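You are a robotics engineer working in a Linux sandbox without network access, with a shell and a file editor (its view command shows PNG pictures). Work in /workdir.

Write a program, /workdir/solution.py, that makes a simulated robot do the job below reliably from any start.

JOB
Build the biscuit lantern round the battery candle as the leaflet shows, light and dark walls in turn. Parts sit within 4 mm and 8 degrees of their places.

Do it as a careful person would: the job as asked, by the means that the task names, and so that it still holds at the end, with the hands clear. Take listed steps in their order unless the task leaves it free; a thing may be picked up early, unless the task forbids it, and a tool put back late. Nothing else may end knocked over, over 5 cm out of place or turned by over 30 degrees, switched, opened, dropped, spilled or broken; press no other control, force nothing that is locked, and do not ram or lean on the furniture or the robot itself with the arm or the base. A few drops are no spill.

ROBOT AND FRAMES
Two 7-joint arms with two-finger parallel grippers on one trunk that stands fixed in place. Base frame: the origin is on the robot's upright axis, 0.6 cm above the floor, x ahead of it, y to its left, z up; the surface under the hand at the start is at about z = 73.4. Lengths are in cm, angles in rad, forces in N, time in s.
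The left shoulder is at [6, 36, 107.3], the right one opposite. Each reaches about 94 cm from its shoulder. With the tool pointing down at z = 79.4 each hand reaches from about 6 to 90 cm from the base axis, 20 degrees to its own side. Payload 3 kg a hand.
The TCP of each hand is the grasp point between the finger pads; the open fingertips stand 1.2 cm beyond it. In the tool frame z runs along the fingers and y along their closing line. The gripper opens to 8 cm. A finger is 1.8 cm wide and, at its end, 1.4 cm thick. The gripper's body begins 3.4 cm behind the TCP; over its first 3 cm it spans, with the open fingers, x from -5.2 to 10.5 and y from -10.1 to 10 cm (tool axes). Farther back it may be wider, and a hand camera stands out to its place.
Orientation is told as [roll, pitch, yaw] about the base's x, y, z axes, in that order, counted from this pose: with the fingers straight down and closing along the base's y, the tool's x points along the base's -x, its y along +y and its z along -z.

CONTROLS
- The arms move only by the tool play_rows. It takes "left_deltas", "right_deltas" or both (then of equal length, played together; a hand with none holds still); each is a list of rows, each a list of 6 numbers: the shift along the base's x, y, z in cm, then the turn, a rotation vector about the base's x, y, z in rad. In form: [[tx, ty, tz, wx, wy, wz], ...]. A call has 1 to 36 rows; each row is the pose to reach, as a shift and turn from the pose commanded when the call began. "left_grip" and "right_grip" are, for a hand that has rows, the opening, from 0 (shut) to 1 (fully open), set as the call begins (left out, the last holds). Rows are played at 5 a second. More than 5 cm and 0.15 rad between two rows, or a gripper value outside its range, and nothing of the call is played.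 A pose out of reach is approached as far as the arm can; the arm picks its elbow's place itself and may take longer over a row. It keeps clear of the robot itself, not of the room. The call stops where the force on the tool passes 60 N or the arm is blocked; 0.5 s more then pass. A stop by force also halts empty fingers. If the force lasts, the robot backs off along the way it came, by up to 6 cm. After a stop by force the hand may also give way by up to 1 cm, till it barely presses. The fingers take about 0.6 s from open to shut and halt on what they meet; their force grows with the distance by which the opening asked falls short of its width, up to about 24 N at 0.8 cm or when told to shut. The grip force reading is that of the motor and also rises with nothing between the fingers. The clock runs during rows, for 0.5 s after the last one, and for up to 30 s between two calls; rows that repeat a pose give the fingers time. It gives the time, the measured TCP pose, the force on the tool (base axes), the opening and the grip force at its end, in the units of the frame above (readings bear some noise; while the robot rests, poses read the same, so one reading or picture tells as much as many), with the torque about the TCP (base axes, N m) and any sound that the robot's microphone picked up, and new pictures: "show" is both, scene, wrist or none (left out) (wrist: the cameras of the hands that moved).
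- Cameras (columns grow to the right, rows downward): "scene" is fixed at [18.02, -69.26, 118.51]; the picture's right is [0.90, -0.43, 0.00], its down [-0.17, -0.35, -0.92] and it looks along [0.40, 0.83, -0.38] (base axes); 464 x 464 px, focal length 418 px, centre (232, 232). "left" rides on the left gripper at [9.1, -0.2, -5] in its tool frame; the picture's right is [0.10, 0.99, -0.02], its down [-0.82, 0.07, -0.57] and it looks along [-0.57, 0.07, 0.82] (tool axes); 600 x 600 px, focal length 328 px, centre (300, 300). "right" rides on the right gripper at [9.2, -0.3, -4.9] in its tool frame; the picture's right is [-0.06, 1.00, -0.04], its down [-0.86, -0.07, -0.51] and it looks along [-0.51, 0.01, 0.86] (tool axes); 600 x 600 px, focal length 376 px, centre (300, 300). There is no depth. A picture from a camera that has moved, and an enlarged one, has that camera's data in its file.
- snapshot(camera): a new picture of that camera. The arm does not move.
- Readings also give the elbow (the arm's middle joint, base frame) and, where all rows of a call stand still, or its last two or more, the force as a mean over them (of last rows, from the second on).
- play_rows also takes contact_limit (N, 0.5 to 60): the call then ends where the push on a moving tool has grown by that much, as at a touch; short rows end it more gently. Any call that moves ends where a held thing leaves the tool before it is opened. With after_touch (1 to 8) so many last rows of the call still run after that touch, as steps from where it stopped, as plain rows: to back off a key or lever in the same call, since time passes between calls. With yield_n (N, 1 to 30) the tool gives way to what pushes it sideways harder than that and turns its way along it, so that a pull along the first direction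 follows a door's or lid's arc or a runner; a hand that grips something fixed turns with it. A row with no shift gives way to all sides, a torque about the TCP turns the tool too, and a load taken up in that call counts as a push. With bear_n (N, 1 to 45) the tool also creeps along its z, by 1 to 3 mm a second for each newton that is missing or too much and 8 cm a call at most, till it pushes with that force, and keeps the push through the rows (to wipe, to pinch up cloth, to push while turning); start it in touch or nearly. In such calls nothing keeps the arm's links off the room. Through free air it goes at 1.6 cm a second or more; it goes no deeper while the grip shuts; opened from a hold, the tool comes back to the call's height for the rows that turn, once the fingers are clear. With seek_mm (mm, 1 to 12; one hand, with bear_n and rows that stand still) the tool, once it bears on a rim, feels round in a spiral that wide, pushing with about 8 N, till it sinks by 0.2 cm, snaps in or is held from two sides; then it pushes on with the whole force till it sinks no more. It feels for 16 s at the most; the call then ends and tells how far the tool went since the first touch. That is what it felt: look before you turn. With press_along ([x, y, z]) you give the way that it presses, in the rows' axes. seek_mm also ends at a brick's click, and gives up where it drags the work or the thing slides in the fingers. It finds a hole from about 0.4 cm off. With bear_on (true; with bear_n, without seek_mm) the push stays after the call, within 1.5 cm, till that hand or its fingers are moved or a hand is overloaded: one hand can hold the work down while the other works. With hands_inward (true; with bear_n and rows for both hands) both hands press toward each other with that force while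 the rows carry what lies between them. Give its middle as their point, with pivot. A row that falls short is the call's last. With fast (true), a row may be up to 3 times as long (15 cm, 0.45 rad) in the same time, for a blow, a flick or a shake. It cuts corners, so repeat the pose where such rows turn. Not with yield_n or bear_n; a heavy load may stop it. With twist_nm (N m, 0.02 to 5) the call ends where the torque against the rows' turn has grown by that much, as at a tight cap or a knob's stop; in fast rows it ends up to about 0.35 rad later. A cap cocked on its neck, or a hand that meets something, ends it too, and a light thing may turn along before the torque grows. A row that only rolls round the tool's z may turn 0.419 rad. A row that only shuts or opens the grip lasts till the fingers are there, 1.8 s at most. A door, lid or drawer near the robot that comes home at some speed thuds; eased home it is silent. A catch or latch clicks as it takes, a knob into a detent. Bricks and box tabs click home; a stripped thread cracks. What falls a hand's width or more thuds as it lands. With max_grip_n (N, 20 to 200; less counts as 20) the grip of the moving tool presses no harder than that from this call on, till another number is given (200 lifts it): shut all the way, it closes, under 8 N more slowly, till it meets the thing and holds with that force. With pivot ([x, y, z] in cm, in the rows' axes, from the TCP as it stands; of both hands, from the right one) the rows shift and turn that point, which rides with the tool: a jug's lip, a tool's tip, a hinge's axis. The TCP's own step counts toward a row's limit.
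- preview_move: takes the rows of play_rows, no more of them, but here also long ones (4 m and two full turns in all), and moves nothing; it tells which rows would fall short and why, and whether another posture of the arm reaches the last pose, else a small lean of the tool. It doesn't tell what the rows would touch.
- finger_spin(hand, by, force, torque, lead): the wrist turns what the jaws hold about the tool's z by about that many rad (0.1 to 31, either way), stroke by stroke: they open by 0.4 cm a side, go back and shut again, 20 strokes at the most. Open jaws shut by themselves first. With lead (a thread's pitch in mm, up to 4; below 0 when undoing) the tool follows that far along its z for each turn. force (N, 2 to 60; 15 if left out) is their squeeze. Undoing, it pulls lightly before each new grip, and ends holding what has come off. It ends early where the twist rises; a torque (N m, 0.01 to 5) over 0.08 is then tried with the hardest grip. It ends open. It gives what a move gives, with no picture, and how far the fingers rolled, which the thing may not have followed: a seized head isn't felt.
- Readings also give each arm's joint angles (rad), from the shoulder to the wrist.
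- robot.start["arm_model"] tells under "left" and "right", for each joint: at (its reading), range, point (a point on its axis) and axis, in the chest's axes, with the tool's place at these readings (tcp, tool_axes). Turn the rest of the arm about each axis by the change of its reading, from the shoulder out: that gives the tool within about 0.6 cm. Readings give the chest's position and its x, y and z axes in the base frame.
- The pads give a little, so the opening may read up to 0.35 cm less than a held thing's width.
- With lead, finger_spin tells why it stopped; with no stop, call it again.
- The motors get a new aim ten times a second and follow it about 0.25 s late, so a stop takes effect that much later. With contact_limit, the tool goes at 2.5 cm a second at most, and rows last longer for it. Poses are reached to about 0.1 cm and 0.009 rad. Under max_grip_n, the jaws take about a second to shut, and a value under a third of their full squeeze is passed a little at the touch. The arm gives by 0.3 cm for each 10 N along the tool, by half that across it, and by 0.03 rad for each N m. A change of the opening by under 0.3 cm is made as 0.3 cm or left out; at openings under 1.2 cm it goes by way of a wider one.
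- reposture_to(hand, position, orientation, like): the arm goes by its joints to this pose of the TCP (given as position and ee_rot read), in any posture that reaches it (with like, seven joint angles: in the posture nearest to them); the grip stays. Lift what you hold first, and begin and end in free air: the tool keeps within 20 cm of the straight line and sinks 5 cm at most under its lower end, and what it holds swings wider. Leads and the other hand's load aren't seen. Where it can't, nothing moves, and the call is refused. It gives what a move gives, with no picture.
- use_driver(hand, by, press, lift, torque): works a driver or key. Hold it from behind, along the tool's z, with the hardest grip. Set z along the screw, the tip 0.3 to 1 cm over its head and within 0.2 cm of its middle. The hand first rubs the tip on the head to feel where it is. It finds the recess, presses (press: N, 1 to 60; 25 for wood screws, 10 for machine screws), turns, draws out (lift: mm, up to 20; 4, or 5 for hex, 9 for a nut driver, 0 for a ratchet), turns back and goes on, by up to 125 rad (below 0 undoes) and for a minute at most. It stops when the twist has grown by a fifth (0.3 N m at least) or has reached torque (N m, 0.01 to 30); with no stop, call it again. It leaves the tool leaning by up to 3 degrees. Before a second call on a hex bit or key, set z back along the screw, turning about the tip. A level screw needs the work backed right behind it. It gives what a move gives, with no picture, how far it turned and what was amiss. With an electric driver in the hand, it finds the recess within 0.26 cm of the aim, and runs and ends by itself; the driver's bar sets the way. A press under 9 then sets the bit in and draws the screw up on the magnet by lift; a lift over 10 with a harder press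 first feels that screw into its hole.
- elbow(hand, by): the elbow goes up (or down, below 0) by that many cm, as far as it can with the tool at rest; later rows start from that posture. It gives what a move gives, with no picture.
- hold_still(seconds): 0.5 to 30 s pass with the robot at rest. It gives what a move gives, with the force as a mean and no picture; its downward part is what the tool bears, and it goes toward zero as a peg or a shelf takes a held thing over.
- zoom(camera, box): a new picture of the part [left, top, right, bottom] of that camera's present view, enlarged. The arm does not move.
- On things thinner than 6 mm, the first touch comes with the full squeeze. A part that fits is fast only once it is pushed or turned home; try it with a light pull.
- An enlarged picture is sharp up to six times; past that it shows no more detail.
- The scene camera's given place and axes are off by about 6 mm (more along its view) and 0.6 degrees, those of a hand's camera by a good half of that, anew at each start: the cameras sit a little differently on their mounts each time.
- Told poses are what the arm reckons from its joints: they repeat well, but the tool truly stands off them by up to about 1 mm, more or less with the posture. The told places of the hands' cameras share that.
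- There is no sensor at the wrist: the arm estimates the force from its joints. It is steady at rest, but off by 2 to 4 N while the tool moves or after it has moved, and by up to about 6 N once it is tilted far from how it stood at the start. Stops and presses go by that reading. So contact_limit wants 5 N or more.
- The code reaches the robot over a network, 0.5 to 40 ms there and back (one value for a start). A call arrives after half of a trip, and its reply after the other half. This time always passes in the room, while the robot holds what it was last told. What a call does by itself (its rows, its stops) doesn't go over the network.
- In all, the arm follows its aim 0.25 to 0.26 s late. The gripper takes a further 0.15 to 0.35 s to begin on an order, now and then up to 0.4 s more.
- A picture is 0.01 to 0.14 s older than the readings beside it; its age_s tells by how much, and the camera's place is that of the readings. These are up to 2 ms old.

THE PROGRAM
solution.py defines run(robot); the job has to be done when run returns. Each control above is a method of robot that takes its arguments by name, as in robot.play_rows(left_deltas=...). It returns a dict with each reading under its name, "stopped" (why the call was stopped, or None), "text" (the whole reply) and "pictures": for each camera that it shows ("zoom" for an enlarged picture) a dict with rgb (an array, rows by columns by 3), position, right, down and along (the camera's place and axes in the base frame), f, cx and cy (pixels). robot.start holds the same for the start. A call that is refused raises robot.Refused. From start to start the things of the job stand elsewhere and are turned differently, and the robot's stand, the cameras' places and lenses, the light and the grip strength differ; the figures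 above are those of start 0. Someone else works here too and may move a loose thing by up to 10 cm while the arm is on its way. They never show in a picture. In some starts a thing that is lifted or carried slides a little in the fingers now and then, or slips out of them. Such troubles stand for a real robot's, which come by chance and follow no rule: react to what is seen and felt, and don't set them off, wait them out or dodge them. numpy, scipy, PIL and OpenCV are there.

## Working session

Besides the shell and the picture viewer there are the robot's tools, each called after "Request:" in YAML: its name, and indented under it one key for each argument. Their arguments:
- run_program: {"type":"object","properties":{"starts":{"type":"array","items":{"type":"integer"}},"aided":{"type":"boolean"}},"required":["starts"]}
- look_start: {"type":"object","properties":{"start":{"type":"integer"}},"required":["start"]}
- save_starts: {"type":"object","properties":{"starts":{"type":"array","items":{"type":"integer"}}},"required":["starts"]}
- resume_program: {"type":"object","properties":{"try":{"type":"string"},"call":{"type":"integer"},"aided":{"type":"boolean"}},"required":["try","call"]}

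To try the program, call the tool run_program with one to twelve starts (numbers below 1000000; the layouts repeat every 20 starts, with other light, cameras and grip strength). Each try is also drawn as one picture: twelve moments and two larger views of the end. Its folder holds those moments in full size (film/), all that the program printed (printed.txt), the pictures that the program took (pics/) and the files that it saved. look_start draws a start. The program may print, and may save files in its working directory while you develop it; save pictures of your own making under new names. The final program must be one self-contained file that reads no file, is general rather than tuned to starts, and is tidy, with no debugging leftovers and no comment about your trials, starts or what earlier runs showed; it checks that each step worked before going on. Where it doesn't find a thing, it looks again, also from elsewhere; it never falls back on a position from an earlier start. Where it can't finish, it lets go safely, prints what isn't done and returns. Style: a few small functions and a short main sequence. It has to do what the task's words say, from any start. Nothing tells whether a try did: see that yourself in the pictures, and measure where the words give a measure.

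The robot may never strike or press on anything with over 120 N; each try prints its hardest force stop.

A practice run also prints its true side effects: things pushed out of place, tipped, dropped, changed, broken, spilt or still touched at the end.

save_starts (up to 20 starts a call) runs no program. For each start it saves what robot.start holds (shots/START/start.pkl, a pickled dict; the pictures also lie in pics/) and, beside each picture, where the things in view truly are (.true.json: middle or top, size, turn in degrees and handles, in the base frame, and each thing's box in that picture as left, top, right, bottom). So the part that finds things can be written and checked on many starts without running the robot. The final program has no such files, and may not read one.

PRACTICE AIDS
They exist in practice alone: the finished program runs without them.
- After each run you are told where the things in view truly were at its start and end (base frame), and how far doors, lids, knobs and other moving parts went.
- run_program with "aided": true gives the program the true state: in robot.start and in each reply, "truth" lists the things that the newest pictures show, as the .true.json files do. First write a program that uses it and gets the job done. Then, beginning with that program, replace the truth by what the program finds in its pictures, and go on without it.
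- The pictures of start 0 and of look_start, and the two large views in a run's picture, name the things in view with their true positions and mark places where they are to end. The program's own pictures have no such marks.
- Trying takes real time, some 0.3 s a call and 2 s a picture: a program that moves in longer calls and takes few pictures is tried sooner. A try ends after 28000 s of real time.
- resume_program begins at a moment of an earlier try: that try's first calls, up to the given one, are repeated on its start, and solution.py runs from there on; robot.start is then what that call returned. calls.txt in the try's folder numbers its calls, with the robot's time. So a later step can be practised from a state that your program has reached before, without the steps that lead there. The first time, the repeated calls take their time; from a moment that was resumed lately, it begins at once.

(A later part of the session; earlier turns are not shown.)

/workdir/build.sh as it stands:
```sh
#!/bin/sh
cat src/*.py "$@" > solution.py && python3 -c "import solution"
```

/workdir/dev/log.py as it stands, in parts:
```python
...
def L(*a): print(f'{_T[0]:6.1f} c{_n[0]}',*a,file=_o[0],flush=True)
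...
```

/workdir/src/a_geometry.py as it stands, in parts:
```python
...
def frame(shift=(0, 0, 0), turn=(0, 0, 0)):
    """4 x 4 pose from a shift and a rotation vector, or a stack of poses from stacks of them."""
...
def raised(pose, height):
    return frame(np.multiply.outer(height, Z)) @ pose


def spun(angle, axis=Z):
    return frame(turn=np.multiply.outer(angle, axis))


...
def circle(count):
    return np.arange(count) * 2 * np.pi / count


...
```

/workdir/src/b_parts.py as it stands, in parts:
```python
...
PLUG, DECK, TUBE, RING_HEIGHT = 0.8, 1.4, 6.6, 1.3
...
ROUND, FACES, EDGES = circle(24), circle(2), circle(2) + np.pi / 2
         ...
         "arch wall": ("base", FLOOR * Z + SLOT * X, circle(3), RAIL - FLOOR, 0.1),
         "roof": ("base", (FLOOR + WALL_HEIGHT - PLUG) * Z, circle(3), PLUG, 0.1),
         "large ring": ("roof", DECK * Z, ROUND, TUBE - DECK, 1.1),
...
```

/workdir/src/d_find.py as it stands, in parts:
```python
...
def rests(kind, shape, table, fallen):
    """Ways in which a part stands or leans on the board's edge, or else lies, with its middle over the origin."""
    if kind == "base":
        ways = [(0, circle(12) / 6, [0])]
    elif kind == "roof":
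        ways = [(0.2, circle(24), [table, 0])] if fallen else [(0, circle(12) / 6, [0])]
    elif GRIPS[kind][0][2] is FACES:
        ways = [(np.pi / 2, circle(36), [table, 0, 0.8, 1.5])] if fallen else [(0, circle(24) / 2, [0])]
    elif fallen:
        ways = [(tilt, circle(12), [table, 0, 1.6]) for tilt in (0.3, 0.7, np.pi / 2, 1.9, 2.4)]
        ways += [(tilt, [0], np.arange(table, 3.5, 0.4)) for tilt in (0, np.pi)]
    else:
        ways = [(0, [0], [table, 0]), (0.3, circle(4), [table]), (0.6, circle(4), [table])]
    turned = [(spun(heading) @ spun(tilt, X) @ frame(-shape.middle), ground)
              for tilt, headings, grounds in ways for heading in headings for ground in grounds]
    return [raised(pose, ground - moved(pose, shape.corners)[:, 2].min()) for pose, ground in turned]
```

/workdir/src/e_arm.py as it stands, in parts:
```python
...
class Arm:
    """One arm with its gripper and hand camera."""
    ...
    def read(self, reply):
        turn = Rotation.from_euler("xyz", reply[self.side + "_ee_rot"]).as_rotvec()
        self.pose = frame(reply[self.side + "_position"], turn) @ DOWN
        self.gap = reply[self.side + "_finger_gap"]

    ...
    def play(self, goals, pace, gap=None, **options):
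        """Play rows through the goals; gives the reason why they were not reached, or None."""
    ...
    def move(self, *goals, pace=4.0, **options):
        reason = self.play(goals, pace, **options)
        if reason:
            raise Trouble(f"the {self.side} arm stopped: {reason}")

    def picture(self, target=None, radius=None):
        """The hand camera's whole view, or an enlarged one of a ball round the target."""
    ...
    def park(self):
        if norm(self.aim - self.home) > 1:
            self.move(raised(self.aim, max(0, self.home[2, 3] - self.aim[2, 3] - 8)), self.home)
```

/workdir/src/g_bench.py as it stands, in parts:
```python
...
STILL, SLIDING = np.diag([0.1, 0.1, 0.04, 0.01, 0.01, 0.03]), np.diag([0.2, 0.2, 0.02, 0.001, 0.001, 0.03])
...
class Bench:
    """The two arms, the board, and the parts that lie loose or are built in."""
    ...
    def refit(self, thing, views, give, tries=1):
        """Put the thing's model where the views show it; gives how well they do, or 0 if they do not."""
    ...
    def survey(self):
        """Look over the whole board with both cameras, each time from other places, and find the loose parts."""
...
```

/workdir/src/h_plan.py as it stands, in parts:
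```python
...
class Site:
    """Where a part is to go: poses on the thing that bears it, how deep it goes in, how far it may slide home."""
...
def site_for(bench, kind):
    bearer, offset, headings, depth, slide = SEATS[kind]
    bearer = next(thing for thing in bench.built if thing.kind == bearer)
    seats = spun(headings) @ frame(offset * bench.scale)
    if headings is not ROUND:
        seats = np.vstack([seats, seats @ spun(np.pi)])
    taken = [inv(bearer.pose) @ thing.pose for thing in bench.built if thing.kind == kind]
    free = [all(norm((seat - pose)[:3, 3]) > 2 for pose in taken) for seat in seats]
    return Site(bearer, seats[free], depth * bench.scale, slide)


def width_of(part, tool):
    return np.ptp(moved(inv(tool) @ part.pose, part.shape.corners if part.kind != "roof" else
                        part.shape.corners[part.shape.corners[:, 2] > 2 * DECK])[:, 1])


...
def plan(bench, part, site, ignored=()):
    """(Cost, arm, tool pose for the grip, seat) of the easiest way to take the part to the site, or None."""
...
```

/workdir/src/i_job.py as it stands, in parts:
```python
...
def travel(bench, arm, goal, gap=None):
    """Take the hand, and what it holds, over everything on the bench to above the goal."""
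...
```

View /workdir/v/a.jpg

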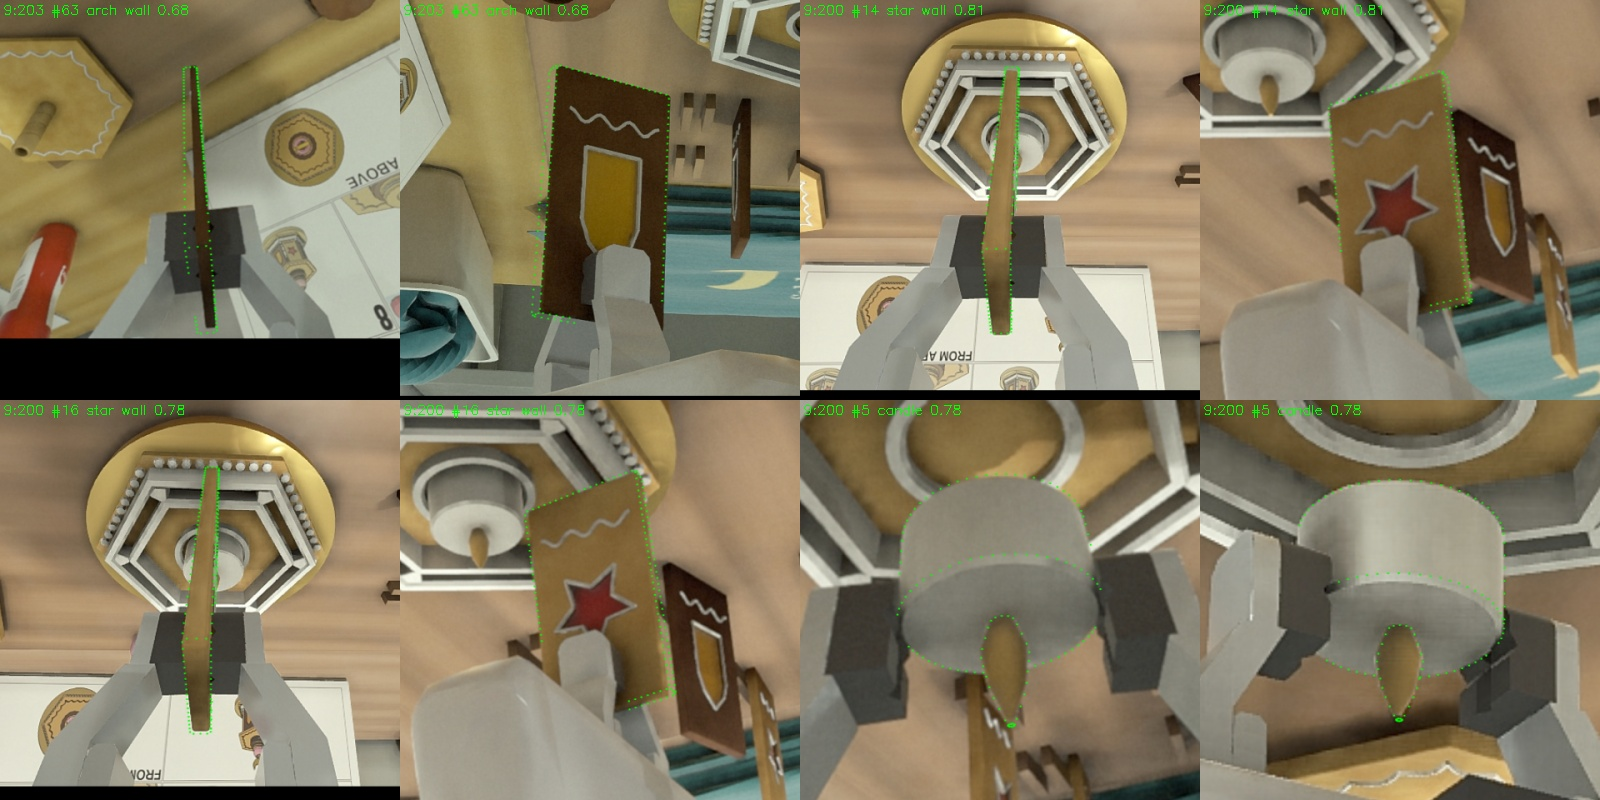

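```bash
cd /workdir && python3 - <<'E'
s=open('src/h_plan.py').read()
s=s.replace('''    seats = spun(headings) @ frame(offset * bench.scale)
    if headings is not ROUND:
        seats = np.vstack([seats, seats @ spun(np.pi)])
''','''    seats = spun(headings) @ frame(offset * bench.scale)
    if kind in FLAT:
        seats = np.vstack([seats @ spun(np.pi / 2), seats @ spun(-np.pi / 2)])
''')
open('src/h_plan.py','w').write(s)
s=open('src/b_parts.py').read()
s=s.replace("* Z, circle(3), PLUG","* Z, circle(6), PLUG").replace("STEPS =",'FLAT = "star wall", "arch wall", "crescent"\nSTEPS =')
open('src/b_parts.py','w').write(s)
s=open('src/d_find.py').read()
s=s.replace("GRIPS[kind][0][2] is FACES","kind in FLAT")
open('src/d_find.py','w').write(s)
E
cat > dev/exp2.py <<'E'
def _run(robot):
    left, right = arms = [Arm(robot, "left"), Arm(robot, "right")]
    left.other, right.other = right, left
    b=Bench(arms);b.survey();nw=0
    for part in sorted(b.loose,key=lambda p:p.kind):
        if 'wall' in part.kind:
            nw+=1
            if nw in (3,6): continue
        r=plan(b,part,Site(b.holders,(inv(b.board)@part.pose)[None],slide=2))
        if not r: continue
        _,arm,tool,_=r;w=width_of(part,tool);arm.other.park();travel(b,arm,tool,gap=w+1);arm.move(raised(tool,4),raised(tool,4),pace=1.5)
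        if not b.refit(part,[arm.picture()],STILL): travel(b,arm,arm.aim);continue
        arm.move(tool,tool,pace=.7);out=[]
        P=[0,.06,.12,.2,.06,0]
        if 'wall' in part.kind and nw in(2,5): P=[.06,'m',.06,0]
        if 'wall' in part.kind and nw==4: P=[.06,.06,.06,0]
        for d in P:
            arm.play([tool]*5,1,gap=0 if d=='m' else w-d,max_grip_n=20 if d=='m' else 200);arm.play([tool]*3,1)
            out.append(f"{d}:{w-arm.gap:.2f}/{_last[0][arm.side+'_finger_force']}")
            if d in('m',.2): b.refit(part,[arm.picture()],STILL*.1)
            arm.play([tool]*3,1,gap=w+1)
        b.refit(part,[arm.picture()],STILL*.1)
        L('GRIP',part.kind,arm.side,f'w {w:.2f}',*out)
        arm.play([raised(tool,4)],.7);travel(b,arm,arm.aim)
E
./build.sh dev/log.py dev/exp2.py
```

```text
(no output)
```

Request:
run_program:
  starts: [203,200,201]
  aided: true

```text
start 203: the program ran to its end; ended at 450 s after 293 calls; force stops 0; side effects: none; picture: runs/010_start203/film.png
truly, at the start (base frame, cm): battery candle middle [38.3, 35.5, 77.3], turned -114.0 degrees; star wall middle [43.0, 40.4, 79.9], turned 101.0 degrees; arch wall middle [44.3, 33.2, 79.9], turned -96.0 degrees; star wall middle [53.2, 40.7, 79.9], turned 96.0 degrees; arch wall middle [51.6, 31.4, 79.9], turned -100.0 degrees; star wall middle [63.0, 41.1, 79.9], turned 102.0 degrees; arch wall middle [59.2, 33.3, 79.9], turned 95.0 degrees; lantern roof middle [70.0, -7.4, 78.9], turned 63.0 degrees; large ring biscuit middle [71.5, 17.9, 76.2], turned 153.0 degrees; small ring biscuit middle [40.6, 2.4, 76.2], turned 42.0 degrees; meringue dome middle [45.2, 2.9, 76.7], turned 99.0 degrees; crescent topper middle [47.3, -8.9, 78.6],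 turned -103.0 degrees; folded teal t-shirt middle [52.5, 65.0, 77.3], turned -82.0 degrees; lantern base middle [58.4, 16.2, 77.1], turned -84.0 degrees; folded teal t-shirt middle [53.2, 64.3, 75.3], turned -85.0 degrees; wooden parts board middle [56.4, 16.0, 75.7], turned -84.0 degrees
truly, at the end (base frame, cm): battery candle middle [38.3, 35.5, 77.3], turned -114.0 degrees; star wall middle [43.0, 40.4, 79.9], turned 101.0 degrees; arch wall middle [44.3, 33.2, 79.9], turned -96.0 degrees; star wall middle [52.2, 40.5, 79.8], turned 96.0 degrees; arch wall middle [51.6, 31.2, 79.9], turned -101.0 degrees; star wall middle [63.0, 41.2, 79.9], turned 102.0 degrees; arch wall middle [59.2, 33.3, 79.9], turned 95.0 degrees; lantern roof middle [70.0, -7.4, 78.9], turned 64.0 degrees; large ring biscuit middle [71.5, 18.0, 76.2], turned 154.0 degrees; small ring biscuit middle [40.7, 2.4, 76.2], turned 41.0 degrees; meringue dome middle [45.2, 3.0, 76.7], turned 99.0 degrees; crescent topper middle [44.4, -11.2, 75.9], turned -47.0 degrees; lantern base middle [58.4, 16.2, 77.1], turned -84.0 degrees; folded teal t-shirt middle [52.5, 65.0, 77.3], turned -82.0 degrees; folded teal t-shirt middle [53.2, 64.3, 75.3], turned -85.0 degrees; wooden parts board middle [56.4, 16.0, 75.7], turned -84.0 degrees
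truly, parts that move: brown carton left bottom flap turns from 90 (shut) to 0 (open) degrees: 0 at the start, 0 to 0 on the way, 0 at the end; brown carton left wall turns from 90 (shut) to 0 (open) degrees: 2 at the start, 2 to 2 on the way, 2 at the end

start 200: the program ran to its end; ended at 452 s after 294 calls; force stops 0; side effects: lantern moon on the floor; picture: runs/010_start200/film.png
truly, at the start (base frame, cm): battery candle middle [51.1, -8.3, 76.4], turned 148.0 degrees; star wall middle [61.9, 33.8, 79.0], turned -96.0 degrees; arch wall middle [55.2, 32.8, 79.0], turned -93.0 degrees; star wall middle [70.6, 23.1, 79.0], turned -93.0 degrees; arch wall middle [52.6, 22.8, 79.0], turned 103.0 degrees; star wall middle [69.7, 34.0, 79.0], turned 82.0 degrees; arch wall middle [60.7, 21.3, 79.0], turned -75.0 degrees; lantern roof middle [69.7, -15.9, 77.9], turned -80.0 degrees; large ring biscuit middle [47.8, 8.9, 75.3], turned 8.0 degrees; small ring biscuit middle [42.5, -19.7, 74.9], turned -103.0 degrees; meringue dome middle [77.4, 0.8, 75.7], turned 79.0 degrees; cookie pack middle [52.2, -31.3, 75.2], turned -82.0 degrees; cookie pack middle [68.5, -31.1, 75.2], turned -93.0 degrees; cookie pack middle [57.6, -41.8, 75.2], turned -87.0 degrees; lantern base middle [64.3, 7.3, 76.1], turned -93.0 degrees; wooden parts board middle [62.3, 7.4, 74.7], turned -93.0 degrees
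truly, at the end (base frame, cm): battery candle middle [51.2, -8.3, 76.4], turned 148.0 degrees; star wall middle [61.9, 33.9, 79.0], turned -96.0 degrees; arch wall middle [55.2, 32.9, 79.0], turned -94.0 degrees; star wall middle [70.6, 23.1, 79.0], turned -93.0 degrees; arch wall middle [52.6, 22.8, 79.0], turned 103.0 degrees; star wall middle [69.6, 34.1, 79.0], turned 81.0 degrees; arch wall middle [60.7, 21.3, 79.0], turned -75.0 degrees; lantern roof middle [69.7, -15.9, 77.9], turned -80.0 degrees; large ring biscuit middle [47.8, 8.9, 75.3], turned 8.0 degrees; small ring biscuit middle [42.4, -19.9, 74.9], turned -105.0 degrees; meringue dome middle [77.3, 0.8, 75.7], turned 77.0 degrees; crescent topper middle [29.8, -19.5, -0.2], turned 57.0 degrees; folded teal t-shirt middle [66.4, 56.3, 76.4], turned -92.0 degrees; folded teal t-shirt middle [67.0, 55.5, 74.4], turned -94.0 degrees; lantern base middle [64.3, 7.3, 76.1], turned -93.0 degrees; wooden parts board middle [62.3, 7.4, 74.7], turned -93.0 degrees
truly, parts that move: brown carton left bottom flap turns from 90 (shut) to 0 (open) degrees: 0 at the start, 0 to 0 on the way, 0 at the end; brown carton front bottom flap turns from 90 (shut) to 0 (open) degrees: 0 at the start, 0 to 0 on the way, 0 at the end

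start 201: the program ran to its end; ended at 467 s after 294 calls; force stops 0; side effects: lantern roof broken; lantern small broken; lantern dome broken; picture: runs/010_start201/film.png
truly, at the start (base frame, cm): battery candle middle [79.8, 9.3, 77.7], turned -36.0 degrees; star wall middle [59.9, 33.1, 80.3], turned 85.0 degrees; arch wall middle [66.7, 43.7, 80.3], turned 85.0 degrees; star wall middle [63.7, 37.2, 80.3], turned 80.0 degrees; arch wall middle [55.3, 41.1, 80.3], turned 107.0 degrees; star wall middle [70.2, 44.2, 80.3], turned 81.0 degrees; arch wall middle [73.5, 35.8, 80.3], turned 94.0 degrees; lantern roof middle [79.9, -3.2, 79.2], turned -10.0 degrees; large ring biscuit middle [64.8, 1.9, 76.6], turned 51.0 degrees; small ring biscuit middle [52.5, 9.4, 76.6], turned 43.0 degrees; meringue dome middle [51.4, 15.8, 77.1], turned -40.0 degrees; crescent topper middle [54.9, -9.5, 79.0], turned -3.0 degrees; cookie pack middle [62.3, -18.0, 76.7], turned -96.0 degrees; lantern base middle [69.0, 19.4, 77.4], turned -86.0 degrees; cookie pack middle [55.3, -28.8, 77.3], turned -10.0 degrees; wooden parts board middle [67.0, 19.3, 76.1], turned -86.0 degrees
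truly, at the end (base frame, cm): battery candle middle [79.7, 9.3, 77.7], turned -36.0 degrees; star wall middle [60.0, 33.1, 80.3], turned 84.0 degrees; arch wall middle [70.3, 43.5, 77.4], turned 93.0 degrees; star wall middle [63.8, 37.2, 80.3], turned 79.0 degrees; arch wall middle [55.4, 41.2, 80.3], turned 106.0 degrees; star wall middle [74.0, 44.1, 77.8], turned 90.0 degrees; arch wall middle [73.5, 35.8, 80.3], turned 94.0 degrees; lantern roof middle [80.0, -3.2, 79.2], turned -12.0 degrees; large ring biscuit middle [64.8, 1.9, 76.6], turned 51.0 degrees; small ring biscuit middle [52.5, 9.4, 76.6], turned 43.0 degrees; meringue dome middle [51.4, 15.9, 77.1], turned -40.0 degrees; crescent topper middle [57.5, -10.3, 77.3], turned -17.0 degrees; lantern base middle [69.0, 19.4, 77.4], turned -86.0 degrees; wooden parts board middle [67.0, 19.3, 76.1], turned -86.0 degrees; brown carton back bottom flap middle [51.2, -56.8, 76.1], turned to 0.0 degrees (shut 90.0, open 0.0); brown carton front bottom flap middle [57.6, -43.3, 75.2], turned to 0.0 degrees (shut 90.0, open 0.0)
truly, parts that move: brown carton back bottom flap turns from 90 (shut) to 0 (open) degrees: 0 at the start, 0 to 0 on the way, 0 at the end; brown carton front bottom flap turns from 90 (shut) to 0 (open) degrees: 0 at the start, 0 to 0 on the way, 0 at the end; brown carton left bottom flap turns from 90 (shut) to 0 (open) degrees: 0 at the start, 0 to 0 on the way, 0 at the end
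```

```bash
cd /workdir && for d in runs/010*; do echo $d; grep GRIP $d/log.txt; done; grep -h -B2 GRIP runs/010_start203/log.txt | grep fit | cut -c10-50
```

```text
runs/010_start200
 127.8 c73 GRIP arch wall left w 0.60 0:-0.07/0.1 0.06:0.01/1.2 0.12:0.01/4.0 0.2:0.01/4.2 0.06:0.05/20.5 0:0.01/2.1
 154.4 c93 GRIP arch wall left w 0.60 0.06:0.05/20.1 m:0.05/20.8 0.06:0.01/1.2 0:-0.01/0.3
 196.5 c120 GRIP candle right w 3.60 0:0.01/0.0 0.06:0.07/0.7 0.12:0.09/1.9 0.2:0.09/1.6 0.06:0.07/0.4 0:-0.03/0.0
 230.0 c146 GRIP crescent right w 0.68 0:-0.02/0.3 0.06:-0.00/1.9 0.12:-0.00/2.6 0.2:-0.00/6.6 0.06:-0.00/2.8 0:0.09/0.1
 266.7 c172 GRIP dome right w 3.54 0:-0.03/0.1 0.06:0.06/0.1 0.12:0.10/1.1 0.2:0.10/2.3 0.06:0.03/0.0 0:0.03/0.1
 308.9 c199 GRIP large ring left w 5.60 0:-0.04/0.1 0.06:0.05/0.1 0.12:0.11/0.9 0.2:0.13/1.5 0.06:0.03/0.1 0:0.03/0.0
 350.6 c226 GRIP roof right w 1.40 0:-0.03/0.1 0.06:0.03/1.2 0.12:0.03/2.3 0.2:0.05/3.5 0.06:0.01/1.2 0:0.01/0.1
 388.3 c252 GRIP small ring right w 4.20 0:0.00/0.0 0.06:0.06/5.0 0.12:0.04/2.7 0.2:0.06/3.8 0.06:0.02/0.5 0:0.00/0.4
 423.8 c272 GRIP star wall left w 0.60 0.06:0.05/19.9 0.06:0.01/2.3 0.06:0.05/19.8 0:0.01/1.4
 448.3 c292 GRIP star wall left w 0.60 0.06:0.05/20.4 m:0.05/20.5 0.06:0.01/1.8 0:0.01/1.1
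runs/010_start201
 133.3 c73 GRIP arch wall left w 0.59 0:-0.08/0.0 0.06:0.01/2.5 0.12:0.16/36.0 0.2:0.23/42.7 0.06:0.04/0.0 0:-0.08/0.1
 162.6 c93 GRIP arch wall left w 4.54 0.06:0.10/0.1 m:4.54/0.1 0.06:0.03/0.0 0:0.03/0.0
 201.2 c119 GRIP candle left w 3.58 0:-0.02/0.1 0.06:0.03/1.6 0.12:0.15/40.4 0.2:0.10/20.8 0.06:0.08/10.0 0:-0.02/0.0
 243.7 c146 GRIP crescent right w 0.67 0:-0.05/0.0 0.06:-0.03/0.0 0.12:0.09/0.1 0.2:0.12/0.0 0.06:-0.03/0.0 0:0.07/0.0
 282.7 c173 GRIP dome left w 3.51 0:0.01/0.2 0.06:0.08/1.7 0.12:0.15/8.1 0.2:0.15/0.1 0.06:0.05/0.1 0:-0.04/0.0
 326.1 c200 GRIP large ring right w 5.57 0:-0.05/0.0 0.06:0.05/0.0 0.12:0.17/0.1 0.2:0.17/0.0 0.06:0.05/0.1 0:-0.05/0.1
 367.4 c226 GRIP roof right w 1.40 0:0.01/0.7 0.06:0.01/0.4 0.12:0.25/43.2 0.2:0.18/2.7 0.06:0.08/0.0 0:-0.04/0.1
 410.3 c253 GRIP small ring left w 4.16 0:0.01/0.2 0.06:0.06/2.8 0.12:0.08/3.2 0.2:0.22/0.0 0.06:0.03/0.0 0:0.03/0.1
 437.7 c272 GRIP star wall left w 0.59 0.06:0.01/5.1 0.06:0.16/36.9 0.06:-0.03/0.1 0:-0.08/0.0
 463.7 c292 GRIP star wall left w 0.59 0.06:0.01/2.3 m:0.21/19.0 0.06:0.01/0.2 0:0.04/0.1
runs/010_start203
 133.1 c73 GRIP arch wall left w 0.59 0:0.00/0.9 0.06:0.17/26.3 0.12:0.15/0.8 0.2:0.11/0.0 0.06:0.02/0.1 0:0.02/0.0
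 158.0 c93 GRIP arch wall left w 0.59 0.06:0.00/2.1 m:0.15/18.2 0.06:0.13/0.1 0:0.06/0.1
 199.9 c120 GRIP candle left w 3.58 0:-0.05/0.1 0.06:0.02/1.5 0.12:0.13/31.7 0.2:0.10/18.6 0.06:0.15/29.5 0:0.02/0.7
 236.9 c146 GRIP crescent left w 0.67 0:-0.06/0.1 0.06:0.14/25.6 0.12:0.08/4.8 0.2:0.27/0.0 0.06:0.08/0.1 0:0.05/0.1
 273.2 c172 GRIP dome left w 3.52 0:0.00/0.2 0.06:0.00/0.0 0.12:0.11/0.0 0.2:0.15/1.6 0.06:0.07/0.0 0:-0.04/0.0
 308.7 c198 GRIP large ring left w 5.57 0:0.00/0.1 0.06:0.00/0.1 0.12:0.11/0.2 0.2:0.16/2.4 0.06:0.05/0.0 0:0.05/0.0
 351.3 c225 GRIP roof right w 1.40 0:-0.01/0.2 0.06:0.04/1.7 0.12:0.06/2.7 0.2:0.08/6.6 0.06:0.04/1.7 0:0.01/0.8
 392.2 c252 GRIP small ring left w 4.18 0:-0.04/0.0 0.06:0.07/0.0 0.12:0.11/1.4 0.2:0.11/2.5 0.06:0.02/0.0 0:0.02/0.1
 420.1 c271 GRIP star wall left w 0.59 0.06:0.02/2.2 0.06:0.15/28.1 0.06:0.08/0.0 0:0.00/0.0
 446.7 c291 GRIP star wall left w 0.59 0.06:0.13/28.7 m:0.15/19.0 0.06:0.11/0.0 0:0.02/0.0
3    fit#3 arch wall q0.56 col0.13 n1 [0.
3    fit#6 arch wall q0.55 col0.19 n1 [0.
20    fit#9 candle q0.87 col0.58 n1 [-0.0
46    fit#12 crescent q0.10 col0.10 n1 [0
72    fit#15 dome q0.76 col0.71 n1 [-0.00
98    fit#18 large ring q0.81 col0.15 n1 
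25    fit#21 roof q0.85 col0.42 n1 [-0.01
52    fit#24 small ring q0.82 col0.36 n1 
71    fit#26 star wall q0.44 col0.27 n1 [
91    fit#29 star wall q0.71 col0.35 n1 [
```

```bash
cd /workdir && ls -la . src dev runs && wc -l src/*.py
```

```text
.:
total 224
drwxr-xr-x  9 agent agent  4096 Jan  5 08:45 .
drwxr-xr-x 22 root  root   4096 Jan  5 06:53 ..
-rw-r--r--  1 agent agent  1791 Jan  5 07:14 base0.py
-rw-r--r--  1 agent agent  2823 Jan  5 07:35 base1.py
-rw-r--r--  1 agent agent  2346 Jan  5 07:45 basefit.pkl
-rwxr-xr-x  1 agent agent    74 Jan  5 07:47 build.sh
-rw-r--r--  1 agent agent  1931 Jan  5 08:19 data.py
drwxr-xr-x  2 agent agent  4096 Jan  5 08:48 dev
-rw-r--r--  1 agent agent   144 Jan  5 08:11 e1.txt
-rw-r--r--  1 agent agent  1250 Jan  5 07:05 lay.py
-rw-r--r--  1 agent agent  3333 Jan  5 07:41 meas.py
-rw-r--r--  1 agent agent   619 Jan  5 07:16 mont.py
-rw-r--r--  1 agent agent   872 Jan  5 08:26 o1.txt
-rw-r--r--  1 agent agent  1075 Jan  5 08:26 o2.txt
drwxr-xr-x  2 agent agent  4096 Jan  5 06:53 pics
drwxr-xr-x 33 agent agent  4096 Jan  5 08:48 runs
drwxr-xr-x 26 agent agent  4096 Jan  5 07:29 shots
-rw-r--r--  1 agent agent  1427 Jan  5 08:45 show.py
-rw-r--r--  1 agent agent 56850 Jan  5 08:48 solution.py
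drwxr-xr-x  2 agent agent  4096 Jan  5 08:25 src
drwxr-xr-x  3 agent agent  4096 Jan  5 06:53 start0
-rw-r--r--  1 agent agent   346 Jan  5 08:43 sv.py
-rw-r--r--  1 agent agent  1142 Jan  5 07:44 t1.py
-rw-r--r--  1 agent agent  1114 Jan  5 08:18 t10.py
-rw-r--r--  1 agent agent  1618 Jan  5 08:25 t11.py
-rw-r--r--  1 agent agent  1761 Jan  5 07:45 t2.py
-rw-r--r--  1 agent agent   712 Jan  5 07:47 t3.py
-rw-r--r--  1 agent agent  1305 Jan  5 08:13 t4.py
-rw-r--r--  1 agent agent   214 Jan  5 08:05 t5.py
-rw-r--r--  1 agent agent   823 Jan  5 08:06 t6.py
-rw-r--r--  1 agent agent   661 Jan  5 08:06 t7.py
-rw-r--r--  1 agent agent  2125 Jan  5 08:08 t8.py
-rw-r--r--  1 agent agent   883 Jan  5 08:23 t9.py
-rw-r--r--  1 agent agent 29588 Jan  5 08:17 tones.pkl
drwxr-xr-x  2 agent agent  4096 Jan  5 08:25 v

dev:
total 24
drwxr-xr-x 2 agent agent 4096 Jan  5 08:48 .
drwxr-xr-x 9 agent agent 4096 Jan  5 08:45 ..
-rw-r--r-- 1 agent agent 2832 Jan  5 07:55 collect.py
-rw-r--r-- 1 agent agent 1720 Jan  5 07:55 exp1.py
-rw-r--r-- 1 agent agent 1312 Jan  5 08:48 exp2.py
-rw-r--r-- 1 agent agent 3934 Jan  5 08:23 log.py

runs:
total 132
drwxr-xr-x 33 agent agent 4096 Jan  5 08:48 .
drwxr-xr-x  9 agent agent 4096 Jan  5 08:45 ..
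drwxr-xr-x  4 agent agent 4096 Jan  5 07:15 002_start0
drwxr-xr-x  4 agent agent 4096 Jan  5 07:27 003_start0
drwxr-xr-x  4 agent agent 4096 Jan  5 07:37 005_start0
drwxr-xr-x  4 agent agent 4096 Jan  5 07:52 006_start100
drwxr-xr-x  4 agent agent 4096 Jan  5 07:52 006_start101
drwxr-xr-x  4 agent agent 4096 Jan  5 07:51 006_start103
drwxr-xr-x  4 agent agent 4096 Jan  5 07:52 006_start104
drwxr-xr-x  4 agent agent 4096 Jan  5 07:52 006_start105
drwxr-xr-x  4 agent agent 4096 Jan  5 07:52 006_start107
drwxr-xr-x  4 agent agent 4096 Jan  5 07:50 006_start108
drwxr-xr-x  4 agent agent 4096 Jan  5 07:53 006_start109
drwxr-xr-x  4 agent agent 4096 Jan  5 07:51 006_start111
drwxr-xr-x  4 agent agent 4096 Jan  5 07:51 006_start115
drwxr-xr-x  4 agent agent 4096 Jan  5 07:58 007_start0
drwxr-xr-x  4 agent agent 4096 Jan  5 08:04 008_start101
drwxr-xr-x  4 agent agent 4096 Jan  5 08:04 008_start105
drwxr-xr-x  4 agent agent 4096 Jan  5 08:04 008_start106
drwxr-xr-x  4 agent agent 4096 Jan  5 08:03 008_start108
drwxr-xr-x  4 agent agent 4096 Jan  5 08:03 008_start110
drwxr-xr-x  4 agent agent 4096 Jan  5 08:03 008_start113
drwxr-xr-x  4 agent agent 4096 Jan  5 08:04 008_start114
drwxr-xr-x  4 agent agent 4096 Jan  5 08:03 008_start116
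drwxr-xr-x  4 agent agent 4096 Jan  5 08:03 008_start117
drwxr-xr-x  4 agent agent 4096 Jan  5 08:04 008_start118
drwxr-xr-x  4 agent agent 4096 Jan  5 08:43 009_start200
drwxr-xr-x  4 agent agent 4096 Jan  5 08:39 009_start201
drwxr-xr-x  4 agent agent 4096 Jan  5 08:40 009_start203
drwxr-xr-x  4 agent agent 4096 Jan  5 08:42 009_start207
drwxr-xr-x  4 agent agent 4096 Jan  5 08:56 010_start200
drwxr-xr-x  4 agent agent 4096 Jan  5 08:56 010_start201
drwxr-xr-x  4 agent agent 4096 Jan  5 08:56 010_start203

src:
total 80
drwxr-xr-x 2 agent agent 4096 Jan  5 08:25 .
drwxr-xr-x 9 agent agent 4096 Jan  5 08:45 ..
-rw-r--r-- 1 agent agent 5314 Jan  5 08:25 a_geometry.py
-rw-r--r-- 1 agent agent 4296 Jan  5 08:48 b_parts.py
-rw-r--r-- 1 agent agent 5200 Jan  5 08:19 c_vision.py
-rw-r--r-- 1 agent agent 4871 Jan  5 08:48 d_find.py
-rw-r--r-- 1 agent agent 7970 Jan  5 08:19 e_arm.py
-rw-r--r-- 1 agent agent 4355 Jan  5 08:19 f_setup.py
-rw-r--r-- 1 agent agent 6647 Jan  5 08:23 g_bench.py
-rw-r--r-- 1 agent agent 5208 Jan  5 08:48 h_plan.py
-rw-r--r-- 1 agent agent 7743 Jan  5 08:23 i_job.py
  128 src/a_geometry.py
   77 src/b_parts.py
   97 src/c_vision.py
   85 src/d_find.py
  137 src/e_arm.py
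   81 src/f_setup.py
  118 src/g_bench.py
   95 src/h_plan.py
  177 src/i_job.py
  995 total
```

```bash
cd /workdir && cat src/a_geometry.py src/b_parts.py
```

```text
import functools
import itertools
from collections import Counter
from dataclasses import dataclass

import cv2
import numpy as np
from numpy.linalg import inv, norm
from scipy import ndimage, optimize
from scipy.spatial import cKDTree
from scipy.spatial.transform import Rotation

X, Y, Z = np.eye(3)
DOWN = np.diag([-1.0, 1, -1, 1])
TABLE = 73.4


class Trouble(Exception):
    """A step did not go as planned."""


# ---------------------------------------------------------------- geometry

def frame(shift=(0, 0, 0), turn=(0, 0, 0)):
    """4 x 4 pose from a shift and a rotation vector, or a stack of poses from stacks of them."""
    shift, turn = np.broadcast_arrays(np.asarray(shift, float), np.asarray(turn, float))
    pose = np.zeros(shift.shape[:-1] + (4, 4))
    pose[..., :3, :3] = Rotation.from_rotvec(turn.reshape(-1, 3).copy()).as_matrix().reshape(shift.shape + (3,))
    pose[..., :3, 3], pose[..., 3, 3] = shift, 1
    return pose


def turn_of(pose):
    return Rotation.from_matrix(pose[..., :3, :3].reshape(-1, 3, 3)).as_rotvec().reshape(pose.shape[:-2] + (3,))


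def twist_of(pose):
    return np.r_[pose[:3, 3], turn_of(pose)]


def moved(pose, points):
    return np.asarray(points) @ np.swapaxes(pose[..., :3, :3], -1, -2) + pose[..., None, :3, 3]


def raised(pose, height):
    return frame(np.multiply.outer(height, Z)) @ pose


def spun(angle, axis=Z):
    return frame(turn=np.multiply.outer(angle, axis))


def unit(vectors):
    return vectors / np.maximum(norm(vectors, axis=-1, keepdims=True), 1e-9)


def swing(a, b):
    """Shortest rotation vector that takes the direction a to b."""
    axis = np.cross(a, b)
    return unit(axis) * np.arctan2(norm(axis, axis=-1), np.sum(a * b, axis=-1))[..., None]


def circle(count):
    return np.arange(count) * 2 * np.pi / count


def lathe(profile, sides=32):
    """Vertex grid of a solid turned from an anticlockwise (radius, height) outline; a flat faces x."""
    radius, height = np.array(profile, float).T[:, :, None]
    angle = (np.arange(sides + 1) + 0.5) * 2 * np.pi / sides
    radius = radius / np.cos(np.pi / sides)
    return np.stack([radius * np.cos(angle), radius * np.sin(angle), height + 0 * angle], axis=-1)


def box(low, high):
    low, high = np.array(low, float), np.array(high, float)
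    return (lathe([(0, -1), (1, -1), (1, 1), (0, 1)], 4) + 1) / 2 * (high - low) + low


class Shape:
    """Solids as triangles, points on their edges (with the two faces' normals) and points on their faces."""

    def __init__(self, *grids, spacing=0.25):
        triangles, edges, skin = [], [], []
        for solid, grid in enumerate(grids):
            a, b = grid[:, :-1], grid[:, 1:]
            c, d = np.roll(b, -1, axis=0), np.roll(a, -1, axis=0)
            normals = unit(np.cross(c - a, d - b))
            for i, j in np.argwhere(norm(normals, axis=-1) > 0.5):
                p, q, r, s, normal = a[i, j], b[i, j], c[i, j], d[i, j], normals[i, j]
                triangles += [(p, q, r), (p, r, s)]
                for end, other in (q, normals[i - 1, j]), (s, normals[i, j - 1]):
                    edges += [(p + t * (end - p), unit(end - p), normal, other)
                              for t in self.steps(norm(end - p), spacing)]
                skin += [np.r_[(p + u * (q - p)) * (1 - v) + (s + u * (r - s)) * v, normal, solid]
                         for v in self.steps(norm(s - p), spacing)
                         for u in self.steps(norm((q - p) * (1 - v) + (r - s) * v), spacing)]
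        self.triangles, self.edges, self.skin = np.array(triangles), np.array(edges), np.array(skin)
        self.corners = np.unique(self.triangles.reshape(-1, 3).round(4), axis=0)
        self.points = np.vstack([self.corners, self.edges[:, 0], self.skin[:, :3]])
        self.middle = (self.corners.min(axis=0) + self.corners.max(axis=0)) / 2
        self.radius = norm(self.corners - self.middle, axis=1).max()

    @staticmethod
    def steps(length, spacing):
        count = int(np.ceil(length / spacing - 1e-6))
        return (np.arange(count) + 0.5) / max(count, 1)

    def outline(self, pose, eye, screens=()):
        """Edge points that show from eye, their directions, and the outward normal of those on the silhouette."""
        point, along, first, second = np.swapaxes(self.edges, 0, 1)
        sight = moved(inv(pose), [eye]) - point
        facing = np.sum(first * sight, axis=1) > 0, np.sum(second * sight, axis=1) > 0
        rim = facing[0] != facing[1]
        crease = (np.sum(first * second, axis=1) < 0.3) | (abs((first - second) @ pose[2, :3]) > 0.55)
        keep = np.flatnonzero(rim | crease & facing[0])
        keep = keep[~hidden(eye, moved(pose, point[keep]), np.vstack([moved(pose, self.triangles), *screens]))]
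        return point[keep], along[keep], (unit(first + second) * rim[:, None])[keep]


def hidden(eye, points, triangles):
    """Which points lie behind one of the triangles, seen from eye."""
    corners = triangles - eye
    sides = np.cross(np.roll(corners, -1, axis=1), np.roll(corners, -2, axis=1))
    volume = np.sum(sides[:, 0] * corners[:, 0], axis=1)
    real = abs(volume) > 1e-4
    u, v, w = np.swapaxes(sides[real] / volume[real, None, None], 0, 1) @ (points - eye).T
    return ((u >= 0) & (v >= 0) & (w >= 0) & (u + v + w > 1.002)).any(axis=0)


# ---------------------------------------------------------------- the kit (cm, at scale 1; z = 0 is a part's foot)

FLOOR, RAIL, SLOT, WALL_HEIGHT = 1.82, 3.0, 4.8, 8.77
BOARD_MIDDLE, BOARD_HALF, BOARD_THICKNESS = np.array([-2, 0]), np.array([17.5, 31]), 1.2
PLUG, DECK, TUBE, RING_HEIGHT = 0.8, 1.4, 6.6, 1.3


def disc(radius, low, high, sides=32):
    return lathe([(0, low), (radius, low), (radius, high), (0, high)], sides)


def ring(radius):
    return [lathe([(0.85, 0), (radius - 0.06, 0), (radius, 0.06), (radius, 1.24), (radius - 0.06, 1.3), (0.85, 1.3)])]


def crescent():
    angle = np.linspace(-1, 1, 25)[:, None]
    outer = 1.98 * (np.sin(2.26 * angle) * X - np.cos(2.26 * angle) * Z) + 4.78 * Z
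    inner = 1.54 * (np.sin(1.71 * angle) * X - np.cos(1.71 * angle) * Z) + 5.78 * Z
    return [np.array([outer + 0.34 * Y, outer - 0.34 * Y, inner - 0.34 * Y, inner + 0.34 * Y]), disc(0.28, 0, 2.8, 12)]


WALL = [box((-2.29, -0.3, 0), (2.29, 0.3, WALL_HEIGHT))]
SOLIDS = {
    "holders": [box((x + side - 0.3, y - 2, 0), (x + side + 0.3, y + 2, 1.4))
                for x in (-10.4, -2.6, 5.2) for y in (16.4, 25) for side in (-0.66, 0.66)]
    + [disc(1.1, 0, 1.4, 12) + [-14.5, -26.5, 0]],
    "base": [lathe([(5.135, FLOOR), (5.608, FLOOR), (5.608, RAIL), (5.305, RAIL), (5.135, 2.83)], 6),
             lathe([(3.992, FLOOR), (4.468, FLOOR), (4.468, 2.84), (4.308, RAIL), (3.992, RAIL)], 6),
             lathe([(1.915, FLOOR), (2.353, FLOOR), (2.353, 2.39), (2.04, 2.39), (1.915, 2.265)]),
             disc(6.39, 1.19, FLOOR, 6), disc(8, 0, 1.19, 48)],
    "candle": [lathe([(0, 0), (1.8, 0), (1.8, 1.74), (1.72, 1.82), (0, 1.82)]),
               lathe([(0, 1.82), (0.22, 1.82), (0.4, 2.4), (0.28, 2.95), (0.05, 3.5), (0, 3.5)], 12)],
    "star wall": WALL,
    "arch wall": WALL,
    "roof": [disc(5.99, PLUG, DECK, 6), disc(4.3, 0, PLUG, 6),
             lathe([(0.35, DECK), (0.7, DECK), (0.7, 6.48), (0.58, TUBE), (0.43, TUBE), (0.35, 6.5)], 20)],
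    "large ring": ring(2.8),
    "small ring": ring(2.1),
    "dome": [lathe([(0.83, 0), (1.66, 0), (1.77, 0.55), (1.73, 1.15), (1.48, 1.75), (1.1, 2.2), (0.83, 2.2)])],
    "crescent": crescent(),
}
# Colour of a face that looks up: log of green against white, of red against green, of green against blue.
TONES = {"base": (-0.1, 0.02, 0.02), "candle": (-0.15, 0.04, 0.04), "star wall": (-0.39, 0.24, 0.63),
         "arch wall": (-1.29, 0.39, 0.45), "roof": (-0.4, 0.22, 0.61), "large ring": (-1.3, 0.39, 0.41),
         "small ring": (-0.34, 0.22, 0.62), "dome": (-0.52, 0.31, -0.06), "crescent": (-0.3, 0.2, 1.12)}
# Grips: height on the part, how much higher the fingers may still take it, and the headings of the hand.
ROUND, FACES, EDGES = circle(24), circle(2), circle(2) + np.pi / 2
WALL_GRIPS, RING_GRIPS = [(7.8, 0.4, FACES), (7.5, 1.35, EDGES)], [(0.65, 1.3, ROUND)]
GRIPS = {"candle": [(1.9, 0.6, ROUND), (2.3, 0.2, ROUND), (0.9, 0.4, ROUND)], "star wall": WALL_GRIPS,
         "arch wall": WALL_GRIPS, "roof": [(4.6, 1.0, ROUND)], "large ring": RING_GRIPS, "small ring": RING_GRIPS,
         "dome": [(0.75, 1.05, ROUND)], "crescent": [(4.1, 0.4, FACES), (4.78, 1.35, EDGES)]}
# Seats: the part that bears it, its offset there, the headings that count, how deep it goes in,
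# and how far it may slide home by itself.
SEATS = {"candle": ("base", FLOOR * Z, ROUND, 0.6, 0.1),
         "star wall": ("base", FLOOR * Z - SLOT * X, circle(3), RAIL - FLOOR, 0.1),
         "arch wall": ("base", FLOOR * Z + SLOT * X, circle(3), RAIL - FLOOR, 0.1),
         "roof": ("base", (FLOOR + WALL_HEIGHT - PLUG) * Z, circle(6), PLUG, 0.1),
         "large ring": ("roof", DECK * Z, ROUND, TUBE - DECK, 1.1),
         "small ring": ("roof", (DECK + RING_HEIGHT) * Z, ROUND, TUBE - DECK - RING_HEIGHT, 1.1),
         "dome": ("roof", (DECK + 2 * RING_HEIGHT) * Z, ROUND, TUBE - DECK - 2 * RING_HEIGHT, 1.1),
         "crescent": ("roof", (TUBE - 2.2) * Z, circle(1), 2.2, 0.6)}
FLAT = "star wall", "arch wall", "crescent"
STEPS = ["candle"] + 3 * ["star wall"] + 3 * ["arch wall"] + ["roof", "large ring", "small ring", "dome", "crescent"]


@dataclass(eq=False)
class Thing:
    kind: str
    shape: Shape
    pose: np.ndarray

    @property
    def middle(self):
        return moved(self.pose, [self.shape.middle])[0]
```

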